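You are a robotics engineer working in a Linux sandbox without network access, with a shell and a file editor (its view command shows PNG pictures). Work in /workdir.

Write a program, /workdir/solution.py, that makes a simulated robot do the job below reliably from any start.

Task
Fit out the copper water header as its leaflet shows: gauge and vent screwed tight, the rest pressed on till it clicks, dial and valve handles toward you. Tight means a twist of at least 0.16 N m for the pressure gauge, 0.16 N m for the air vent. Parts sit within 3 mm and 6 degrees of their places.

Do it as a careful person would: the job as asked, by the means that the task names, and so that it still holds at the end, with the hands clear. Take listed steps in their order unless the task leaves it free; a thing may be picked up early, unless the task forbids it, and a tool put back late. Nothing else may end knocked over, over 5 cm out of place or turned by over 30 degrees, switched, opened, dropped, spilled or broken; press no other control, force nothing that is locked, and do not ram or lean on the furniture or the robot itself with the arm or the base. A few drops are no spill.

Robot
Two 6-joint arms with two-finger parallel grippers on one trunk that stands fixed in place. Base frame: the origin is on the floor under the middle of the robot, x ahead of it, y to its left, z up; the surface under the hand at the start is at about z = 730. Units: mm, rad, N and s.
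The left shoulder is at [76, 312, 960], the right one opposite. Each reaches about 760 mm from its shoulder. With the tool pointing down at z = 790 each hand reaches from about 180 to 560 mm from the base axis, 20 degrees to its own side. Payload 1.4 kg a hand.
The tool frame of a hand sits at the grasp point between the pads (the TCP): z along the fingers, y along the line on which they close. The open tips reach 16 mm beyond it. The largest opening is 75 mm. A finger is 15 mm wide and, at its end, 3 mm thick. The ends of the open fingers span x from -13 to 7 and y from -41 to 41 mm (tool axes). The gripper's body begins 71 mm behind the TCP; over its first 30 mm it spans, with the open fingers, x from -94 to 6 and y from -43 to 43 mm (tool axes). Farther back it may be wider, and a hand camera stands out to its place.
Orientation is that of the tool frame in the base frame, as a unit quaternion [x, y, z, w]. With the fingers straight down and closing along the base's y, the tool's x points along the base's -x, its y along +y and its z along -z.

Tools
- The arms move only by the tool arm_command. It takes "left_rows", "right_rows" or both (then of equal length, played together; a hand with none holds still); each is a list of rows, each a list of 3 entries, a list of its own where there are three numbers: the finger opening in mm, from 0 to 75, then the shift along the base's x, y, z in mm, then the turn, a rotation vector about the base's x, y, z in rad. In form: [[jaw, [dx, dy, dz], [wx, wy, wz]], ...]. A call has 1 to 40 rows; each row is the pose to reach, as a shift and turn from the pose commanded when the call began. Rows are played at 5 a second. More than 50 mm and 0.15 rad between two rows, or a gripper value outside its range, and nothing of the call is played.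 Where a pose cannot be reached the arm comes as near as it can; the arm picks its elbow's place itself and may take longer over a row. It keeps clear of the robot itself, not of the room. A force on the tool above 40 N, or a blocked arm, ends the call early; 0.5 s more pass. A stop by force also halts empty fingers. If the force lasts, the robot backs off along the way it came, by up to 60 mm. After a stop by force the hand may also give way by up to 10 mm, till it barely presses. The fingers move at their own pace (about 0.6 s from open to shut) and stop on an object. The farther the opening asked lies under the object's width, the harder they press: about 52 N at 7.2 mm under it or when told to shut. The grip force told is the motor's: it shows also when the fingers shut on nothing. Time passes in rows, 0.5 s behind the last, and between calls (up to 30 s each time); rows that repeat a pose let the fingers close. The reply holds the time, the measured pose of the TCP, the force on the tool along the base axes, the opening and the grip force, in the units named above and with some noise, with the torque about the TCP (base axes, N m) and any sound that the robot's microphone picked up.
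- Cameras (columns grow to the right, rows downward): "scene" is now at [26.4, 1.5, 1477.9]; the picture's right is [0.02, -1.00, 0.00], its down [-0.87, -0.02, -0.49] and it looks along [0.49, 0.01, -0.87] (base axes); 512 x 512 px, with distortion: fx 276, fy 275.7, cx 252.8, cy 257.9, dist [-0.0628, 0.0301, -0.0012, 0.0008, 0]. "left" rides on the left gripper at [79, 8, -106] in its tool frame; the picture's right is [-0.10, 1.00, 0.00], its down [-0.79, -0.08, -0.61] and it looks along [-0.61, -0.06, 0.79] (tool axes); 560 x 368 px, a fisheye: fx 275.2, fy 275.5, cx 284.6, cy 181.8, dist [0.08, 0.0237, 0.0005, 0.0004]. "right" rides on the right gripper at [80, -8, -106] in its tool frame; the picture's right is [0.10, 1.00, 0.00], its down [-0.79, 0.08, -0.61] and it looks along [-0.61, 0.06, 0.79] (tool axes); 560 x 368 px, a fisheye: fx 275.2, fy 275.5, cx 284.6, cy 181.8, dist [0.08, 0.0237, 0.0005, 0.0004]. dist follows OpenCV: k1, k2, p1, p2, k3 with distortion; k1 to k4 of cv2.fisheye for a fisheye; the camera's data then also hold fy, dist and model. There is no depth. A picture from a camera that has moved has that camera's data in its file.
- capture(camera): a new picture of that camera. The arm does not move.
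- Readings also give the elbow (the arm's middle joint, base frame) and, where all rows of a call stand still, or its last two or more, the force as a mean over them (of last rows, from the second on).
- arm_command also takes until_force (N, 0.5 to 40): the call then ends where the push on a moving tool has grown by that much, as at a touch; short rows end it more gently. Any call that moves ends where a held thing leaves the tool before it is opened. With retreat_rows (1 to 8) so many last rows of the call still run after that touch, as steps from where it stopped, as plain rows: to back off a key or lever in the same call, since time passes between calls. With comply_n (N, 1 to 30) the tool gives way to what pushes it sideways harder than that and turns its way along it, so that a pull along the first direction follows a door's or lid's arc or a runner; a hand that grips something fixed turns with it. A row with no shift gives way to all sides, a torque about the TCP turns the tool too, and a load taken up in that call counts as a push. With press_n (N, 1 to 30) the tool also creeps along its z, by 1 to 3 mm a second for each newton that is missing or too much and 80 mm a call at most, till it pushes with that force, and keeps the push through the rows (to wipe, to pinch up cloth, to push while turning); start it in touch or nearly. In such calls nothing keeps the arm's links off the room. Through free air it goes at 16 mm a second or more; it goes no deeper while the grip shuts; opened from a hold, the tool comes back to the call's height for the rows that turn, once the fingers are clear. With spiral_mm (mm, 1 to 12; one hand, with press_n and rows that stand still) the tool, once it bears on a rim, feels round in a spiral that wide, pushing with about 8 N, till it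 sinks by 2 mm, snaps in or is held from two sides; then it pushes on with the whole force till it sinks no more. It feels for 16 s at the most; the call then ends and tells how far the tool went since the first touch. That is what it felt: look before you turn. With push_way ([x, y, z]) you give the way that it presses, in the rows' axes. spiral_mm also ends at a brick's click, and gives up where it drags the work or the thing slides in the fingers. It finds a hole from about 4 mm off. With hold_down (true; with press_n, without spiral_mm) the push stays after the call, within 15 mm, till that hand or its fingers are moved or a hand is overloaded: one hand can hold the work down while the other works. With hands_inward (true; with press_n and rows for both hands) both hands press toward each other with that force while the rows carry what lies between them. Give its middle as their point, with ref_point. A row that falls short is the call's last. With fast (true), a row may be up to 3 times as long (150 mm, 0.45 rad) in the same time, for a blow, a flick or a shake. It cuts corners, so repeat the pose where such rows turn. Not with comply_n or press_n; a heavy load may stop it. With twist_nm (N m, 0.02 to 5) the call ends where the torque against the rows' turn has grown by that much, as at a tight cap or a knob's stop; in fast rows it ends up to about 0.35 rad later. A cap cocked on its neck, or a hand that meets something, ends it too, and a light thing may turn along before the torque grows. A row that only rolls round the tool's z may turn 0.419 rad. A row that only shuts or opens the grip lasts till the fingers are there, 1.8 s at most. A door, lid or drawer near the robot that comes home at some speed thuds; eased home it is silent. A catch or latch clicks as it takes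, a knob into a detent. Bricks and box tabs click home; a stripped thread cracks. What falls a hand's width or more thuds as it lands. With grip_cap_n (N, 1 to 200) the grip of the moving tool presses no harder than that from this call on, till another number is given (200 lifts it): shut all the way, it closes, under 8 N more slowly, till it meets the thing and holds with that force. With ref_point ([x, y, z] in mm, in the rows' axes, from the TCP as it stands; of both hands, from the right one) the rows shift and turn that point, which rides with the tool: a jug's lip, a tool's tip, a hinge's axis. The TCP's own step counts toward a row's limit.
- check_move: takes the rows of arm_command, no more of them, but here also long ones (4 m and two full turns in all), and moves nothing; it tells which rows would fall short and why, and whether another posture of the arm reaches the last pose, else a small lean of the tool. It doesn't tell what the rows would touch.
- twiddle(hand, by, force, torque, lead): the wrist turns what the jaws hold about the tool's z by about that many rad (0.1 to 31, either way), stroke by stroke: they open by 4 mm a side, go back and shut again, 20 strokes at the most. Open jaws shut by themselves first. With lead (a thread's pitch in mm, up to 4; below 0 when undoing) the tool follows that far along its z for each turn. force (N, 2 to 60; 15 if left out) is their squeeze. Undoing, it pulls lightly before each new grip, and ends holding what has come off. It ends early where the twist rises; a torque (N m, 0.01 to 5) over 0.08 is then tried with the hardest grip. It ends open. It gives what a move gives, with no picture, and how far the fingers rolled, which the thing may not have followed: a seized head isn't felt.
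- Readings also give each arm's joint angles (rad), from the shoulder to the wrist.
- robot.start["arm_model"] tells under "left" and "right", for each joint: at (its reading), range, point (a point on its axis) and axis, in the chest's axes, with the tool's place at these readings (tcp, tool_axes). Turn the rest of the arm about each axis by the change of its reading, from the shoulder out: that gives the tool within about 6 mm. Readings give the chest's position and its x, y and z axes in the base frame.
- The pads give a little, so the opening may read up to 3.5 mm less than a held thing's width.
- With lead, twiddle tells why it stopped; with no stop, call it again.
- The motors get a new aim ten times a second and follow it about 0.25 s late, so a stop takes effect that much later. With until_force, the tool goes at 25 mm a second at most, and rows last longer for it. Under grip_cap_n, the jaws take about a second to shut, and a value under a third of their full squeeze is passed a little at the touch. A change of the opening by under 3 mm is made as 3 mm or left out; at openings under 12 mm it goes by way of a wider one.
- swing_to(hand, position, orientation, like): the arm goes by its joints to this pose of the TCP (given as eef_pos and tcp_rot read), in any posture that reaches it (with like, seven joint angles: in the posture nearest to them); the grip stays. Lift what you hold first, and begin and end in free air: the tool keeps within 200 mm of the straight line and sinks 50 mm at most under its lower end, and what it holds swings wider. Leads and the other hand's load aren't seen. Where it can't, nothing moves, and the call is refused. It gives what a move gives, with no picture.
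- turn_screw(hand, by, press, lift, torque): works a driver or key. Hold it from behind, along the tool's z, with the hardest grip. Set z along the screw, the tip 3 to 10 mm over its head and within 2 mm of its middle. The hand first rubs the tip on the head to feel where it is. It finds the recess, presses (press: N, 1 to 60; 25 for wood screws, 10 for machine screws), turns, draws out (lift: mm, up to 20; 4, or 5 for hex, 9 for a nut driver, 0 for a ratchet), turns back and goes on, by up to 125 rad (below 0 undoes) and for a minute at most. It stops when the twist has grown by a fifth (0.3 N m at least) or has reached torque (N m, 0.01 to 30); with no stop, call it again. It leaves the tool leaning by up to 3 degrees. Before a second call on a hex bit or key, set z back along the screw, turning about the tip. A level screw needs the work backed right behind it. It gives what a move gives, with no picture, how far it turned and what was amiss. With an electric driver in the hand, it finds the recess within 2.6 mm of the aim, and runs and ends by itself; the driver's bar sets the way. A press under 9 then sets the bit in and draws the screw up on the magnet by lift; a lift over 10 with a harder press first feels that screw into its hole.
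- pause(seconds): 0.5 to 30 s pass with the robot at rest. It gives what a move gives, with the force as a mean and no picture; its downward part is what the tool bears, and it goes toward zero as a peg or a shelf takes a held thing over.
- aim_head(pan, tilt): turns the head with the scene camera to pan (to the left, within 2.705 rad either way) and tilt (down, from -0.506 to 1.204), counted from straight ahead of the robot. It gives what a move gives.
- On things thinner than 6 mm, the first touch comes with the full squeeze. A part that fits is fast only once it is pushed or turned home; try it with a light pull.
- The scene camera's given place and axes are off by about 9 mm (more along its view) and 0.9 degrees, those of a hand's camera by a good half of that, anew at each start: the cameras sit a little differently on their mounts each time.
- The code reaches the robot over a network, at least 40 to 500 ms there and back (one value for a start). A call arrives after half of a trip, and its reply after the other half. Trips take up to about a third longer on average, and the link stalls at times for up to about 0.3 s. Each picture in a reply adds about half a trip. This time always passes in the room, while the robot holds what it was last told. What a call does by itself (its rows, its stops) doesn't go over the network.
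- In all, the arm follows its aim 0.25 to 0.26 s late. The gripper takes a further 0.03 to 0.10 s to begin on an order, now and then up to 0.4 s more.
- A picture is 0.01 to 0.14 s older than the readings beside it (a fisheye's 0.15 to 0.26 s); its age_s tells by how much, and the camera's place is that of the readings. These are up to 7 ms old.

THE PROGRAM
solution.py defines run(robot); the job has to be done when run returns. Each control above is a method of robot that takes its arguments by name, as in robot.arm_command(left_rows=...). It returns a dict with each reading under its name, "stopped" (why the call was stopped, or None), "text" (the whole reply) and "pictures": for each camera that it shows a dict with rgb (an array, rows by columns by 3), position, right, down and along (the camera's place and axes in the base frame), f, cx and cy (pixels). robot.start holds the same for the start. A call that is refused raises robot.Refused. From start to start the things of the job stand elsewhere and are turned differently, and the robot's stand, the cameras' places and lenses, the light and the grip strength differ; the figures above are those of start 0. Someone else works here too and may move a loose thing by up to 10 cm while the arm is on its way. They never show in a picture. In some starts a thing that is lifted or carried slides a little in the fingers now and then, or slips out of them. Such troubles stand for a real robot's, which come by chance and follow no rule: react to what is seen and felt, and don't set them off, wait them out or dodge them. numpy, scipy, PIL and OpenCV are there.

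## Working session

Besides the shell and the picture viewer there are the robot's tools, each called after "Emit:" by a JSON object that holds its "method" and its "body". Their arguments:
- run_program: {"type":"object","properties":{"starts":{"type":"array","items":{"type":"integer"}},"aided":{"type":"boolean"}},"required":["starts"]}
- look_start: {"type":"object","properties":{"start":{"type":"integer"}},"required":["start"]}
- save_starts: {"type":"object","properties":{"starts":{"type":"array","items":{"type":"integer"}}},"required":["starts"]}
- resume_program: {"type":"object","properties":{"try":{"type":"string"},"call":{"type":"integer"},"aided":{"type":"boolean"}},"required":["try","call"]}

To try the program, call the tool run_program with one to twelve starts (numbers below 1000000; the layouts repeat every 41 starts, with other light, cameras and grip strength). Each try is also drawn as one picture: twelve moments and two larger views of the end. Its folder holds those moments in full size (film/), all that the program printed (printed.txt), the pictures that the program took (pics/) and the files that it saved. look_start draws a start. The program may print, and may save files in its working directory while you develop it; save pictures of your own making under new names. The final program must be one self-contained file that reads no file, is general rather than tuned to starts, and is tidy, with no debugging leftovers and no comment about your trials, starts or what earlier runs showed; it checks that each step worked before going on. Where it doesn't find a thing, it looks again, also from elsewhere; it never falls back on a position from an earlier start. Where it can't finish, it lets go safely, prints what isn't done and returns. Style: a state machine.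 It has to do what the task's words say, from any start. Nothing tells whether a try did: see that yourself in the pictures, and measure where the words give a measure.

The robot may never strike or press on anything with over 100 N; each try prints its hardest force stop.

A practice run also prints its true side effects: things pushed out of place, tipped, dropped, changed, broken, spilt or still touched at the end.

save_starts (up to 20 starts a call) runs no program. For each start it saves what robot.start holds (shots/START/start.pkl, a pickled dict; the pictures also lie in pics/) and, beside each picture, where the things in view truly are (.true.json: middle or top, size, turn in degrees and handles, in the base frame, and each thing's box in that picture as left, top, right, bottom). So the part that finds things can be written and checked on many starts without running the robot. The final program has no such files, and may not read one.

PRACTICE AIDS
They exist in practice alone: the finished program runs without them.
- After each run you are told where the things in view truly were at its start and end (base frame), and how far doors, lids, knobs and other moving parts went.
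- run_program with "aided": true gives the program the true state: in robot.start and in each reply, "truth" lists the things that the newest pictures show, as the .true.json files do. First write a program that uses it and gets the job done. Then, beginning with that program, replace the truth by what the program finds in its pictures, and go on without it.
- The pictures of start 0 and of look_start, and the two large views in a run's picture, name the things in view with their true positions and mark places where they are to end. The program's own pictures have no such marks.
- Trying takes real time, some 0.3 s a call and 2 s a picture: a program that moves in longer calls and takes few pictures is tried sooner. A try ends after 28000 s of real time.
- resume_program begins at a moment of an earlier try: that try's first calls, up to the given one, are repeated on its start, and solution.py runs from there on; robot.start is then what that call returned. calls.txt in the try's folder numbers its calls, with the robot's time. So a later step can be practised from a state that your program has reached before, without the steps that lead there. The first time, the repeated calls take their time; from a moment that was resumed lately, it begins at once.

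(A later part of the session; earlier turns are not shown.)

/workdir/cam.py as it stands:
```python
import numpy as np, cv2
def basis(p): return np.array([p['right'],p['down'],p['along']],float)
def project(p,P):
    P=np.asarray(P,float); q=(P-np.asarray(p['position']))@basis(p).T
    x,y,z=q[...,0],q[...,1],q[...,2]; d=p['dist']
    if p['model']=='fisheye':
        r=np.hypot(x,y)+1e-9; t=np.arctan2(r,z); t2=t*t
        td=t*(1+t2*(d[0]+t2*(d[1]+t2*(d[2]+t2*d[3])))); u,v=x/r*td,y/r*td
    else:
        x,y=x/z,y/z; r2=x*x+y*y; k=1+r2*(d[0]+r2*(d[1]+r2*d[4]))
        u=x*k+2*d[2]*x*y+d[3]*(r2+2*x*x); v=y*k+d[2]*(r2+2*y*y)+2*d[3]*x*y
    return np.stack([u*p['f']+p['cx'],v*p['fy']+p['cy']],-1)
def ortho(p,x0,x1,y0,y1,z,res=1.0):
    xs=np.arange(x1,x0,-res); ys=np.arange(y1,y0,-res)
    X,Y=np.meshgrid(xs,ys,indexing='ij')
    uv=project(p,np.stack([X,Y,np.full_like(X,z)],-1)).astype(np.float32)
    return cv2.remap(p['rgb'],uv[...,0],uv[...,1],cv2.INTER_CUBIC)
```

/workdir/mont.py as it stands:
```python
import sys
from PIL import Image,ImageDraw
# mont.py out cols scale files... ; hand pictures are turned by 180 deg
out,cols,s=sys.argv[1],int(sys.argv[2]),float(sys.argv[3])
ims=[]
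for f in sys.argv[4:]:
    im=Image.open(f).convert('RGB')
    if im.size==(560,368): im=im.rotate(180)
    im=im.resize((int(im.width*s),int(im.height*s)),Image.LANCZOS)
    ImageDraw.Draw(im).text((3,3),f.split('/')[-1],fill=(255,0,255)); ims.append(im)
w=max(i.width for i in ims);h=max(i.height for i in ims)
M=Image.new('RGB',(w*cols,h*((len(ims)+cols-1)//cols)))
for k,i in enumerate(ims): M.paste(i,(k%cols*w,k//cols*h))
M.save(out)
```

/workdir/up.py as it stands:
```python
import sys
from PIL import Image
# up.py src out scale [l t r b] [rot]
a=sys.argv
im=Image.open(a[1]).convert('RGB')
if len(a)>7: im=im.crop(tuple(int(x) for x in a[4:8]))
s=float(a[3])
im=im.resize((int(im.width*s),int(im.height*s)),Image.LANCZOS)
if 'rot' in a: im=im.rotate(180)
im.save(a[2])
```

```bash
cd /workdir
cat > xlib.py <<'E'
import numpy as np, pickle, time
from scipy.spatial.transform import Rotation as Rot
np.set_printoptions(precision=2,suppress=True,linewidth=160)
DOWN=np.diag([-1.,1,-1])
def rv(w): return Rot.from_rotvec(w).as_matrix()
def ori(yaw=0,pitch=0,roll=0): return rv([0,0,np.radians(yaw)])@rv([0,-np.radians(pitch),0])@DOWN@rv([0,0,np.radians(roll)])
SIDE={'left':1,'right':-1}
LO=np.array([-2.583,-1.536,0.035,-1.536,0.035,-2.059]);HI=np.array([3.019,2.059,3.054,1.536,3.107,2.059])
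L1,L2,A2=264.,np.hypot(245,60),np.arctan2(60,245)
def ik(h,p,R):
    s=SIDE[h]; p=np.asarray(p,float); x,y,z=R[...,0],R[...,1],R[...,2]
    W=p-166.3*z-44*x-[60,300*s,960]
    a=np.arctan2(W[...,1],W[...,0]); c,sn=np.cos(a),np.sin(a)
    zr=z[...,0]*c+z[...,1]*sn; zt=-z[...,0]*sn+z[...,1]*c
    pit=np.arctan2(-z[...,2],zr); pit=np.where(pit<-2,pit+2*np.pi,pit); yw=np.arcsin(np.clip(zt,-1,1))
    r=np.hypot(W[...,0],W[...,1])-20-74*np.cos(pit); hh=W[...,2]+74*np.sin(pit)
    d=np.hypot(r,hh); ce=(d*d-L1*L1-L2*L2)/(2*L1*L2); e=np.arccos(np.clip(ce,-1,1))
    q2=np.arctan2(r,hh)-np.arctan2(L2*np.sin(e),L1+L2*np.cos(e)); q3=e+A2
    q4=pit-(q2+q3-np.pi/2)
    up=np.stack([np.sin(pit)*c,np.sin(pit)*sn,np.cos(pit)],-1)
    roll=np.arctan2((up*y).sum(-1),-(up*x).sum(-1))
    q=np.stack([-s*a,q2,q3,q4,np.pi/2+s*yw,-s*roll],-1)
    m=np.minimum(np.minimum(q-LO,HI-q).min(-1),(L1+L2-d)/200)
    return q,m
def R_of(r,h): return Rot.from_quat(r[h+'_tcp_rot']).as_matrix()
class X:
    def __init__(s,robot): s.robot=robot; s.r=robot.start; s.log=[]; s.jaw={h:75 for h in SIDE}; s.pics=[]
    def pose(s,h): return np.array(s.r[h+'_eef_pos']),R_of(s.r,h)
    def call(s,name,**k):
        r=getattr(s.robot,name)(**k)
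        if 'time_s' in r: s.r=r
        s.log.append((name,k,{a:b for a,b in r.items() if a!='pictures'})); return r
    def extra(s,r): return {k:v for k,v in r.items() if not k.startswith(('left_','right_','chest','head','truth','pictures','text','time_s')) and 'joints allow' not in k and v is not None}
    def go(s,h,p,R=None,jaw=None,step=40,fix=0,quiet=False,**kw):
        for it in range(fix+1):
            p0,R0=s.pose(h); R=R0 if R is None else R
            if jaw is not None: s.jaw[h]=jaw
            d=np.array(p,float)-p0; w=Rot.from_matrix(R@R0.T).as_rotvec()
            n=int(max(np.linalg.norm(d)/step,np.linalg.norm(w)/0.12))+1
            rows=[[s.jaw[h],(d*(i+1)/n).tolist(),(w*(i+1)/n).tolist()] for i in range(n)]
            r=s.call('arm_command',**{h+'_rows':rows},**kw)
        if not quiet or r['stopped']: s.show(h,'go',p,R)
        return r
    def show(s,h,tag,p=None,R=None):
        r=s.r; P,RR=s.pose(h)
        print(len(s.log),tag,h,P,'' if p is None else f'err {P-p} {np.degrees(Rot.from_matrix(RR@R.T).as_rotvec()).round(1)}','F',r[h+'_force'],'M',r[h+'_moment'],'w',r[h+'_grip_width'],r[h+'_grasp_force'],s.extra(r))
    def swing(s,h,p,R):
        q,m=ik(h,p,R)
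        r=s.call('swing_to',hand=h,position=list(map(float,p)),orientation=Rot.from_matrix(R).as_quat().tolist(),like=np.insert(q,2,0).tolist())
        s.show(h,'swing',p,R); return r
    def grip(s,h,jaw,**kw):
        s.jaw[h]=jaw; r=s.call('arm_command',**{h+'_rows':[[jaw,[0,0,0],[0,0,0]]]*2},**kw); s.show(h,'grip'); return r
    def cap(s,c,tag=''):
        r=s.call('capture',camera=c); p=dict(r['pictures'][c]); p.update(cam=c,tag=tag,truth=r.get('truth'),state={k:v for k,v in s.r.items() if k not in('pictures','text','truth')}); s.pics.append(p); return p
    def save(s): pickle.dump(dict(pics=s.pics,log=s.log,start=s.robot.start),open('log.pkl','wb'))
def lookpose(h,target,eye,off=22,rolls=None):
    """tool pose that puts the camera at eye with target `off` deg from tool z"""
    target=np.array(target,float);eye=np.array(eye,float); d=target-eye; d/=np.linalg.norm(d)
    a=np.cross(d,[0,0,1.]) if abs(d[2])<0.99 else np.cross(d,[1.,0,0]); a/=np.linalg.norm(a); b=np.cross(d,a); best=None
    for t in np.radians(np.arange(0,360,5)):
        y=a*np.cos(t)+b*np.sin(t); R=np.stack([np.cross(y,d),y,d],1)@rv([0,np.radians(off),0])
        p=eye-R@[80,8*SIDE[h],-106]; q,m=ik(h,p,R)
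        sc=min(m,0.15)-0.03*abs(q[5])
        if m>0.01 and p[2]>790 and (best is None or sc>best[0]): best=(sc,p,R,q)
    return best
E
python3 - <<'E'
from xlib import *
L=pickle.load(open('runs/005_start0/log.pkl','rb'))
for r in L[:9]:
    if 'time_s' in r:
        for h in SIDE: print(h,ik(h,r[h+'_eef_pos'],R_of(r,h))[0]-np.delete(r[h+'_joint angles'],2))
# reach: min tilt needed at z
for z in (745,800,850,900,940):
    o=f'z{z}: '
    for rad in range(150,700,50):
        best=None
        for tilt in range(-40,91,2):
            m=max(ik('right',[60+rad,-300,z],ori(0,tilt,ro))[1] for ro in (0,))
            if m>0.02: best=(best[0],tilt) if best else (tilt,tilt)
        o+=f'{rad}:{best} '
    print(o)
for z in (745,800,820,850,900,940):
    o=f'z{z} vertical, rolls ok: '
    for rad in range(460,580,10):
        ok=[ro for ro in range(-130,131,5) if ik('right',[60+rad,-300,z],ori(0,0,ro))[1]>0.0]
        ok=[r for r in ok if r>=0]
        o+=f'{rad}:{(min(ok),max(ok)) if ok else None} '
    print(o)
E
```

```text
left [ 0.  0. -0.  0.  0.  0.]
right [-0.  0. -0.  0. -0. -0.]
left [ 0.  0. -0.  0.  0.  0.]
right [-0.  0. -0. -0. -0. -0.]
left [ 0.  0. -0.  0.  0.  0.]
right [-0. -0.  0.  0. -0. -0.]
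left [ 0.  0. -0.  0.  0.  0.]
right [-0.    0.01 -0.02  0.01 -0.   -0.  ]
left [ 0.  0. -0.  0.  0.  0.]
right [ 0.   -0.01  0.02 -0.01  0.   -0.  ]
z745: 150:(-40, 20) 200:(-40, 32) 250:(-40, 44) 300:(-40, 56) 350:(-30, 60) 400:(-20, 66) 450:(-8, 72) 500:(4, 78) 550:(16, 84) 600:(28, 90) 650:(40, 90) 
z800: 150:(-40, 28) 200:(-40, 36) 250:(-40, 46) 300:(-36, 60) 350:(-28, 68) 400:(-18, 72) 450:(-8, 76) 500:(6, 82) 550:(18, 88) 600:(28, 90) 650:(40, 90) 
z850: 150:(-40, 44) 200:(-40, 46) 250:(-40, 54) 300:(-30, 64) 350:(-22, 74) 400:(-14, 78) 450:(-4, 82) 500:(8, 86) 550:(20, 90) 600:(30, 90) 650:(42, 90) 
z900: 150:(-40, 52) 200:(-38, 62) 250:(-30, 64) 300:(-22, 70) 350:(-16, 82) 400:(-8, 84) 450:(0, 88) 500:(12, 90) 550:(24, 90) 600:(34, 90) 650:(46, 90) 
z940: 150:(-34, 56) 200:(-28, 68) 250:(-22, 72) 300:(-16, 78) 350:(-10, 90) 400:(-2, 90) 450:(6, 90) 500:(16, 90) 550:(26, 90) 600:(38, 90) 650:(48, 90) 
z745 vertical, rolls ok: 460:(0, 120) 470:(0, 120) 480:(0, 120) 490:(0, 120) 500:(40, 120) 510:(60, 120) 520:(75, 120) 530:(90, 120) 540:(100, 120) 550:(115, 120) 560:None 570:None 
z800 vertical, rolls ok: 460:(0, 120) 470:(0, 120) 480:(0, 120) 490:(30, 120) 500:(50, 120) 510:(70, 120) 520:(80, 120) 530:(95, 120) 540:(110, 120) 550:(120, 120) 560:None 570:None 
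z820 vertical, rolls ok: 460:(0, 120) 470:(0, 120) 480:(0, 120) 490:(40, 120) 500:(60, 120) 510:(75, 120) 520:(85, 120) 530:(100, 120) 540:(115, 120) 550:None 560:None 570:None 
z850 vertical, rolls ok: 460:(0, 120) 470:(0, 120) 480:(30, 120) 490:(55, 120) 500:(70, 120) 510:(85, 120) 520:(95, 120) 530:(110, 120) 540:None 550:None 560:None 570:None 
z900 vertical, rolls ok: 460:(35, 120) 470:(55, 120) 480:(70, 120) 490:(85, 120) 500:(100, 120) 510:(110, 120) 520:None 530:None 540:None 550:None 560:None 570:None 
z940 vertical, rolls ok: 460:(80, 120) 470:(95, 120) 480:(110, 120) 490:(120, 120) 500:None 510:None 520:None 530:None 540:None 550:None 560:None 570:None 
```

```bash
cd /workdir; cat > solution.py <<'E'
import sys; sys.path.insert(0,'/workdir')
from xlib import *
def run(robot):
    x=X(robot)
    def look(h,t,e,tag,off=20):
        b=lookpose(h,t,e,off)
        if b is None: print('no pose',tag); return
        try: x.swing(h,b[1],b[2])
        except robot.Refused as ex: print('refused',tag,ex); return
        x.cap(h,tag)
    x.go('right',[330,-120,900],ori())
    look('left',[350,-120,960],[350,230,1000],'gripside',15)
    x.cap('scene')
    x.go('right',[330,-120,900],ori(90)); x.cap('left','gripfront')
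    x.go('right',[330,-120,900],ori(-90)); x.cap('left','gripback')
    x.go('right',[330,-120,900],ori(0),jaw=20); x.cap('left','gripside20'); x.cap('right','j20')
    x.go('left',[250,480,980],ori())
    x.jaw['right']=75
    look('right',[520,-50,760],[380,-50,1000],'header')
    look('right',[520,-150,760],[400,-150,920],'headerR')
    look('right',[600,-128,745],[520,-128,920],'white')
    look('right',[604,-237,745],[520,-237,900],'blue')
    look('right',[440,-20,745],[380,-40,910],'vent')
    look('right',[432,-202,745],[300,-202,870],'cap')
    look('right',[490,-330,745],[400,-330,930],'block')
    x.go('right',[250,-480,980],ori())
    x.cap('scene')
    look('left',[520,50,760],[380,80,1000],'header')
    look('left',[520,170,760],[400,150,930],'headerL')
    look('left',[587,100,745],[520,100,930],'valves')
    look('left',[490,265,780],[450,420,960],'rack')
    look('left',[451,19,745],[400,60,900],'gauge')
    x.save()
E
```

```text
(no output)
```

Emit:
{"method": "run_program", "body": {"starts": [0], "aided": true}}

```text
start 0: the program ran to its end; ended at 41 s after 38 calls; force stops 5, the hardest at 54 N; side effects: none; picture: runs/006_start0/film.png
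truly, at the start (base frame, mm): red valve middle [587.0, 54.0, 741.0], turned -91.0 degrees; red pipe middle [515.0, 265.0, 781.0], turned 90.0 degrees; blue valve middle [604.0, -237.0, 741.0], turned -159.0 degrees; blue pipe middle [415.0, 265.0, 781.0], turned 90.0 degrees; white valve middle [597.0, -128.0, 741.0], turned -172.0 degrees; white pipe middle [465.0, 265.0, 781.0], turned 90.0 degrees; orange valve middle [587.0, 157.0, 741.0], turned -24.0 degrees; orange pipe middle [565.0, 265.0, 781.0], turned 90.0 degrees; stop cap middle [602.0, -58.0, 745.0], turned -147.0 degrees; stop cap middle [432.0, -202.0, 745.0], turned -142.0 degrees; pressure gauge middle [451.0, 19.0, 746.0], turned 155.0 degrees; air vent middle [431.0, -34.0, 746.0], turned 1.0 degrees; clear cover middle [370.0, 557.0, 746.0], turned -90.0 degrees; thumb nut middle [405.0, 385.0, 737.0], turned 90.0 degrees; thumb nut middle [475.0, 385.0, 737.0], turned 90.0 degrees; turntable base middle [485.0, 557.0, 758.0], turned -90.0 degrees
truly, at the end (base frame, mm): red valve middle [587.0, 54.0, 741.0], turned -91.0 degrees; red pipe middle [515.0, 265.0, 781.0], turned 90.0 degrees; blue valve middle [604.0, -237.0, 741.0], turned -159.0 degrees; blue pipe middle [415.0, 265.0, 781.0], turned 90.0 degrees; white valve middle [597.0, -128.0, 741.0], turned -172.0 degrees; white pipe middle [465.0, 265.0, 781.0], turned 90.0 degrees; orange valve middle [587.0, 157.0, 741.0], turned -24.0 degrees; orange pipe middle [565.0, 265.0, 781.0], turned 90.0 degrees; stop cap middle [602.0, -58.0, 745.0], turned -147.0 degrees; stop cap middle [432.0, -202.0, 745.0], turned -142.0 degrees; pressure gauge middle [451.0, 19.0, 746.0], turned 155.0 degrees; air vent middle [431.0, -34.0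, 746.0], turned 1.0 degrees; leaflet middle [764.0, 86.0, 863.0], turned -82.0 degrees; thumb nut middle [475.0, 385.0, 737.0], turned 90.0 degrees; red crank middle [585.0, 377.0, 745.0], turned -90.0 degrees; thumb nut middle [405.0, 385.0, 737.0], turned 90.0 degrees
 on the tool passed its limit at 40 N (the readings are from after the stop); the commanded pose is now the measured one', 'stops so far': '2, the hardest at 44 N', 'stopped (right hand)': 'the force on the tool passed its limit at 40 N (the readings are from after the stop); the commanded pose is now the measured one'}
25 swing right [513.5 -99.8 815.2] err [ 22.46 225.62 -17.89] [ 15.  -20.   19.5] F [-1.2, 3.6, -0.5] M [0.03, -0.11, 0.01] w 19.3 21.3 {'stopped': 'stopped (right hand): the force on the tool passed its limit at 54 N (the readings are from after the stop); the commanded pose is now the measured one', 'stops so far': '3, the hardest at 54 N', 'stopped (right hand)': 'the force on the tool passed its limit at 54 N (the readings are from after the stop); the commanded pose is now the measured one'}
27 go right [ 251.  -492.5  977.8] err [  1.  -12.5  -2.2] [-3.4  0.3  0.6] F [-1.5, 1.6, -2.2] M [-0.01, -0.05, -0.02] w 74.7 0.1 {'stops so far': '3, the hardest at 54 N'}
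29 swing left [446.6  27.  898.6] err [ 0.37 -0.25  1.22] [-0.2 -0.2 -0.1] F [3.6, -4.9, 0.0] M [0.02, -0.07, 0.03] w 75.0 0.0 {'stops so far': '3, the hardest at 54 N'}
31 swing left [498.4 133.9 842.3] err [ 0.6  -0.82  1.2 ] [-0.   0.  -0.2] F [-1.4, 0.9, 0.0] M [-0.01, -0.06, 0.0] w 75.0 0.1 {'stops so far': '3, the hardest at 54 N'}
33 swing left [527.2  80.6 804.9] err [-13.75  12.49   2.35] [3.6 3.2 0.7] F [-5.0, 0.7, 5.8] M [0.09, 0.32, 0.14] w 75.0 0.4 {'stops so far': '3, the hardest at 54 N'}
35 swing left [528.7 114.6 795.5] err [  53.72 -254.09  -44.32] [-28.6  61.  146.2] F [-1.4, -0.6, 3.2] M [-0.06, 0.11, 0.06] w 75.0 0.1 {'stopped': 'stopped (left hand): the force on the tool passed its limit at 43 N (the readings are from after the stop); the commanded pose is now the measured one', 'stops so far': '4, the hardest at 54 N', 'stopped (left hand)': 'the force on the tool passed its limit at 43 N (the readings are from after the stop); the commanded pose is now the measured one'}
37 swing left [486.4  40.1 793.9] err [49.71 49.56  1.28] [ 5.8 -2.5 -6.7] F [5.8, -5.1, -2.0] M [0.01, -0.06, 0.02] w 75.0 0.1 {'stopped': 'stopped (left hand): the force on the tool passed its limit at 40 N (the readings are from after the stop); the commanded pose is now the measured one', 'stops so far': '5, the hardest at 54 N', 'stopped (left hand)': 'the force on the tool passed its limit at 40 N (the readings are from after the stop); the commanded pose is now the measured one'}
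```

```bash
cd /workdir; cat > pm.py <<'E'
import sys,pickle,glob
from PIL import Image,ImageDraw
# pm.py run cols scale [indices]   montage of the pictures in log.pkl (hand pictures turned by 180 deg)
run=glob.glob(f'/workdir/runs/{sys.argv[1]}*')[0]
P=pickle.load(open(run+'/log.pkl','rb'))['pics']
if len(sys.argv)==2:
    print([(i,p['cam'],p['tag']) for i,p in enumerate(P)]); sys.exit()
cols,s=int(sys.argv[2]),float(sys.argv[3]); crop=None; idx=[]
for a in sys.argv[4:]:
    if ',' in a: crop=tuple(map(int,a.split(',')))
    elif '-' in a[1:]: idx+=list(range(int(a.split('-')[0]),int(a.split('-')[1])+1))
    else: idx.append(int(a))
ims=[]
for i in idx or range(len(P)):
    if i>=len(P): continue
    im=Image.fromarray(P[i]['rgb'])
    if im.size==(560,368): im=im.rotate(180)
    if crop: im=im.crop(crop)
    im=im.resize((int(im.width*s),int(im.height*s)),Image.LANCZOS)
    ImageDraw.Draw(im).text((3,3),f"{i} {P[i]['cam']} {P[i]['tag']}",fill=(255,0,255),font_size=16); ims.append(im)
w=max(i.width for i in ims);h=max(i.height for i in ims)
M=Image.new('RGB',(w*cols,h*((len(ims)+cols-1)//cols)))
for k,i in enumerate(ims): M.paste(i,(k%cols*w,k//cols*h))
M.save('/workdir/v/a.png')
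E
python3 pm.py 006; cut -c1-170 runs/006_start0/printed.txt | head -14; python3 pm.py 006 2 1.5 0 2 3 4
```

```text
[(0, 'left', 'gripside'), (1, 'scene', ''), (2, 'left', 'gripfront'), (3, 'left', 'gripback'), (4, 'left', 'gripside20'), (5, 'right', 'j20'), (6, 'right', 'header'), (7, 'right', 'headerR'), (8, 'right', 'white'), (9, 'right', 'blue'), (10, 'right', 'vent'), (11, 'right', 'cap'), (12, 'right', 'block'), (13, 'scene', ''), (14, 'left', 'header'), (15, 'left', 'headerL'), (16, 'left', 'valves'), (17, 'left', 'rack'), (18, 'left', 'gauge')]
1 go right [ 330.6 -120.   902. ] err [0.6 0.  2. ] [ 0.   0.  -0.2] F [2.5, 2.1, 0.7] M [-0.04, 0.01, -0.08] w 75.0 0.0 {}
2 swing left [ 377.1  103.7 1029.2] err [1.19 0.92 0.14] [ 0.1 -0.6  0.2] F [0.1, -0.4, -0.1] M [0.07, -0.04, -0.01] w 75.0 0.1 {}
5 go right [ 329.6 -119.4  898. ] err [-0.4  0.6 -2. ] [-0.1  0.2  0. ] F [0.3, 0.1, 0.2] M [0.06, 0.02, -0.08] w 75.0 0.0 {}
7 go right [ 331.2 -120.3  900.5] err [ 1.2 -0.3  0.5] [-0.2  0.3  0.6] F [2.6, 0.4, 0.9] M [-0.03, -0.01, 0.03] w 75.0 0.0 {}
9 go right [ 330.2 -120.2  900.6] err [ 0.2 -0.2  0.6] [ 0.2 -0.1 -0.6] F [3.3, 1.4, -0.5] M [-0.03, -0.02, -0.06] w 19.6 0.1 {}
12 go left [247.4 478.  981.1] err [-2.6 -2.   1.1] [-0.3 -0.3  0.2] F [0.6, -0.1, 0.9] M [-0.03, -0.07, 0.01] w 75.0 0.1 {}
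13 swing right [433.9 -11.6 884.6] err [-0.26  0.32 -0.  ] [ 0.1 -0.1  0.2] F [-4.6, -5.7, -0.3] M [0.05, 0.03, -0.03] w 19.6 0.0 {}
15 swing right [ 500.  -123.4  836.6] err [0.05 0.21 0.35] [-0.2 -0.1  0.1] F [6.0, 4.1, -0.2] M [-0.06, 0.0, -0.01] w 19.6 0.0 {}
17 swing right [563.9 -96.5 814.8] err [ 7.3  -4.02 17.68] [-1.1 -2.7 -0.7] F [3.3, -2.2, 14.4] M [1.45, 0.95, 0.29] w 19.1 0.0 {}
19 swing right [ 604.1 -267.3  801.1] err [ 0.4  -0.59  0.16] [-0.2 -0.2  0.1] F [1.2, -0.3, 1.2] M [-0.05, 0.01, 0.02] w 19.6 0.0 {}
21 swing right [536.  -73.9 797.7] err [120.19 -87.27   4.18] [ 15.4 -17.6 -34.2] F [7.7, 3.5, 0.4] M [0.0, 0.05, -0.02] w 15.4 0.1 {'stopped': 'stopped (right hand): the
23 swing right [508.8 -90.1 820.1] err [96.18 85.51 15.83] [ 11.  -11.    4.5] F [-1.4, -1.3, -0.2] M [0.22, -0.08, -0.07] w 17.6 10.6 {'stopped': 'stopped (right hand): 
25 swing right [513.5 -99.8 815.2] err [ 22.46 225.62 -17.89] [ 15.  -20.   19.5] F [-1.2, 3.6, -0.5] M [0.03, -0.11, 0.01] w 19.3 21.3 {'stopped': 'stopped (right hand):
27 go right [ 251.  -492.5  977.8] err [  1.  -12.5  -2.2] [-3.4  0.3  0.6] F [-1.5, 1.6, -2.2] M [-0.01, -0.05, -0.02] w 74.7 0.1 {'stops so far': '3, the hardest at 54 
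```

View /workdir/v/a.png

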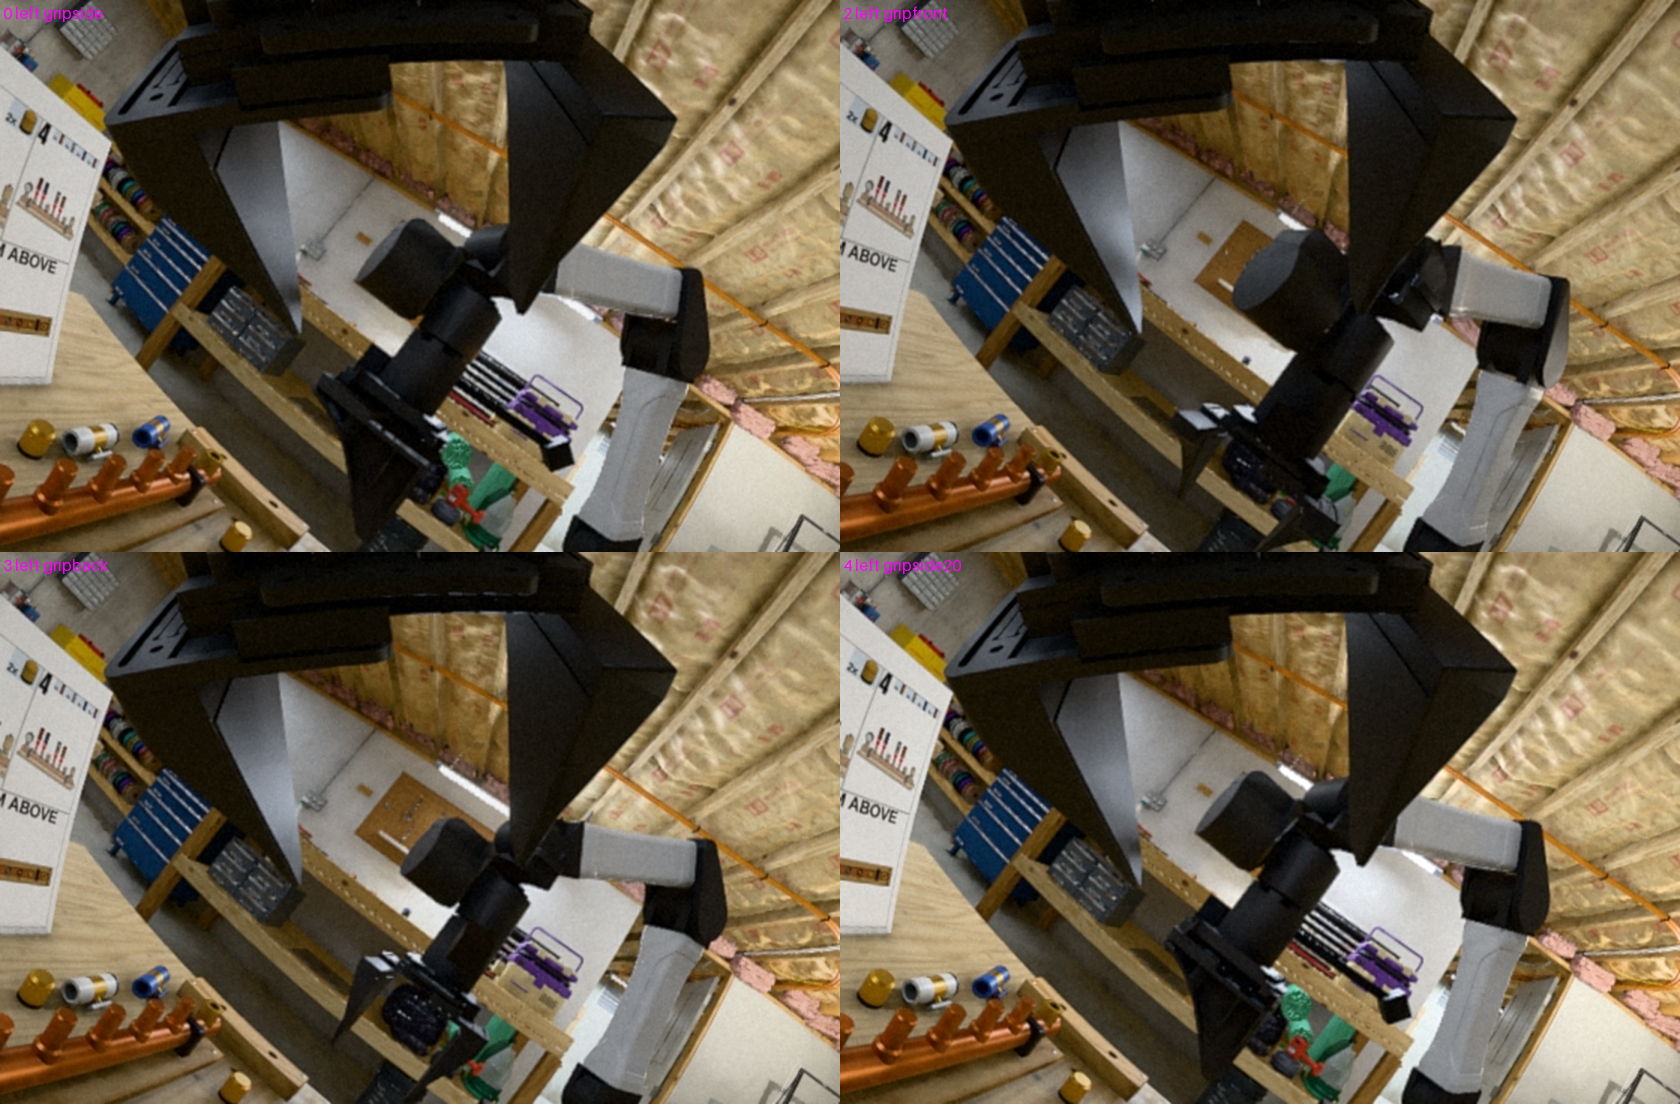

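```bash
cd /workdir; cat > rect.py <<'E'
import numpy as np,cv2
from cam import project
def plane(p,o,a,b,ar,br,res=0.3,grid=20,gamma=1.0):
    A=np.arange(ar[0],ar[1],res*np.sign(ar[1]-ar[0]));B=np.arange(br[0],br[1],res*np.sign(br[1]-br[0]))
    P=np.asarray(o,float)+A[None,:,None]*np.asarray(a,float)+B[:,None,None]*np.asarray(b,float)
    uv=project(p,P).astype(np.float32); im=cv2.remap(p['rgb'],uv[...,0],uv[...,1],cv2.INTER_CUBIC)
    im=(255*(im/255.)**gamma).astype(np.uint8)
    if grid:
      ov=im.copy()
      for v in range(int(np.ceil(min(ar)/grid))*grid,int(max(ar)),grid):
        c=int(np.argmin(abs(A-v))); cv2.line(ov,(c,0),(c,len(B)),(0,255,255),1); cv2.putText(im,str(v),(c+1,12),0,0.4,(255,0,255),1);cv2.putText(ov,str(v),(c+1,12),0,0.4,(255,0,255),1)
      for v in range(int(np.ceil(min(br)/grid))*grid,int(max(br)),grid):
        c=int(np.argmin(abs(B-v))); cv2.line(ov,(0,c),(len(A),c),(0,255,255),1); cv2.putText(im,str(v),(1,c-1),0,0.4,(255,0,255),1);cv2.putText(ov,str(v),(1,c-1),0,0.4,(255,0,255),1)
      im=cv2.addWeighted(im,0.7,ov,0.3,0)
    return im
E
python3 - <<'E'
from xlib import *
from rect import *
from PIL import Image
P=pickle.load(open('runs/006_start0/log.pkl','rb'))['pics']
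o=[]
for i,ax,off in((4,0,[0,15,0]),(2,1,[-44,0,0]),(3,1,[-44,0,0])):
    p=P[i];R=R_of(p['state'],'right');t=np.array(p['state']['right_eef_pos'])
    print(R.T@(p['position']-t))
    o.append(plane(p,t+R@off,R[:,ax],R[:,2],(-160,120) if ax==0 else (-100,100),(-280,40),0.4,20,0.5))
Image.fromarray(np.hstack(o)).save('v/a.png')
E
```

```text
[-18.31 349.6  -98.36]
[-347.95  -21.86 -103.09]
[ 348.46   23.98 -101.01]
```

View /workdir/v/a.png

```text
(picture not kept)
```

```bash
cd /workdir; python3 pm.py 006 2 1.7 6 7 9 14 15 16; cp v/a.png v/b.png
```

```text
(no output)
```

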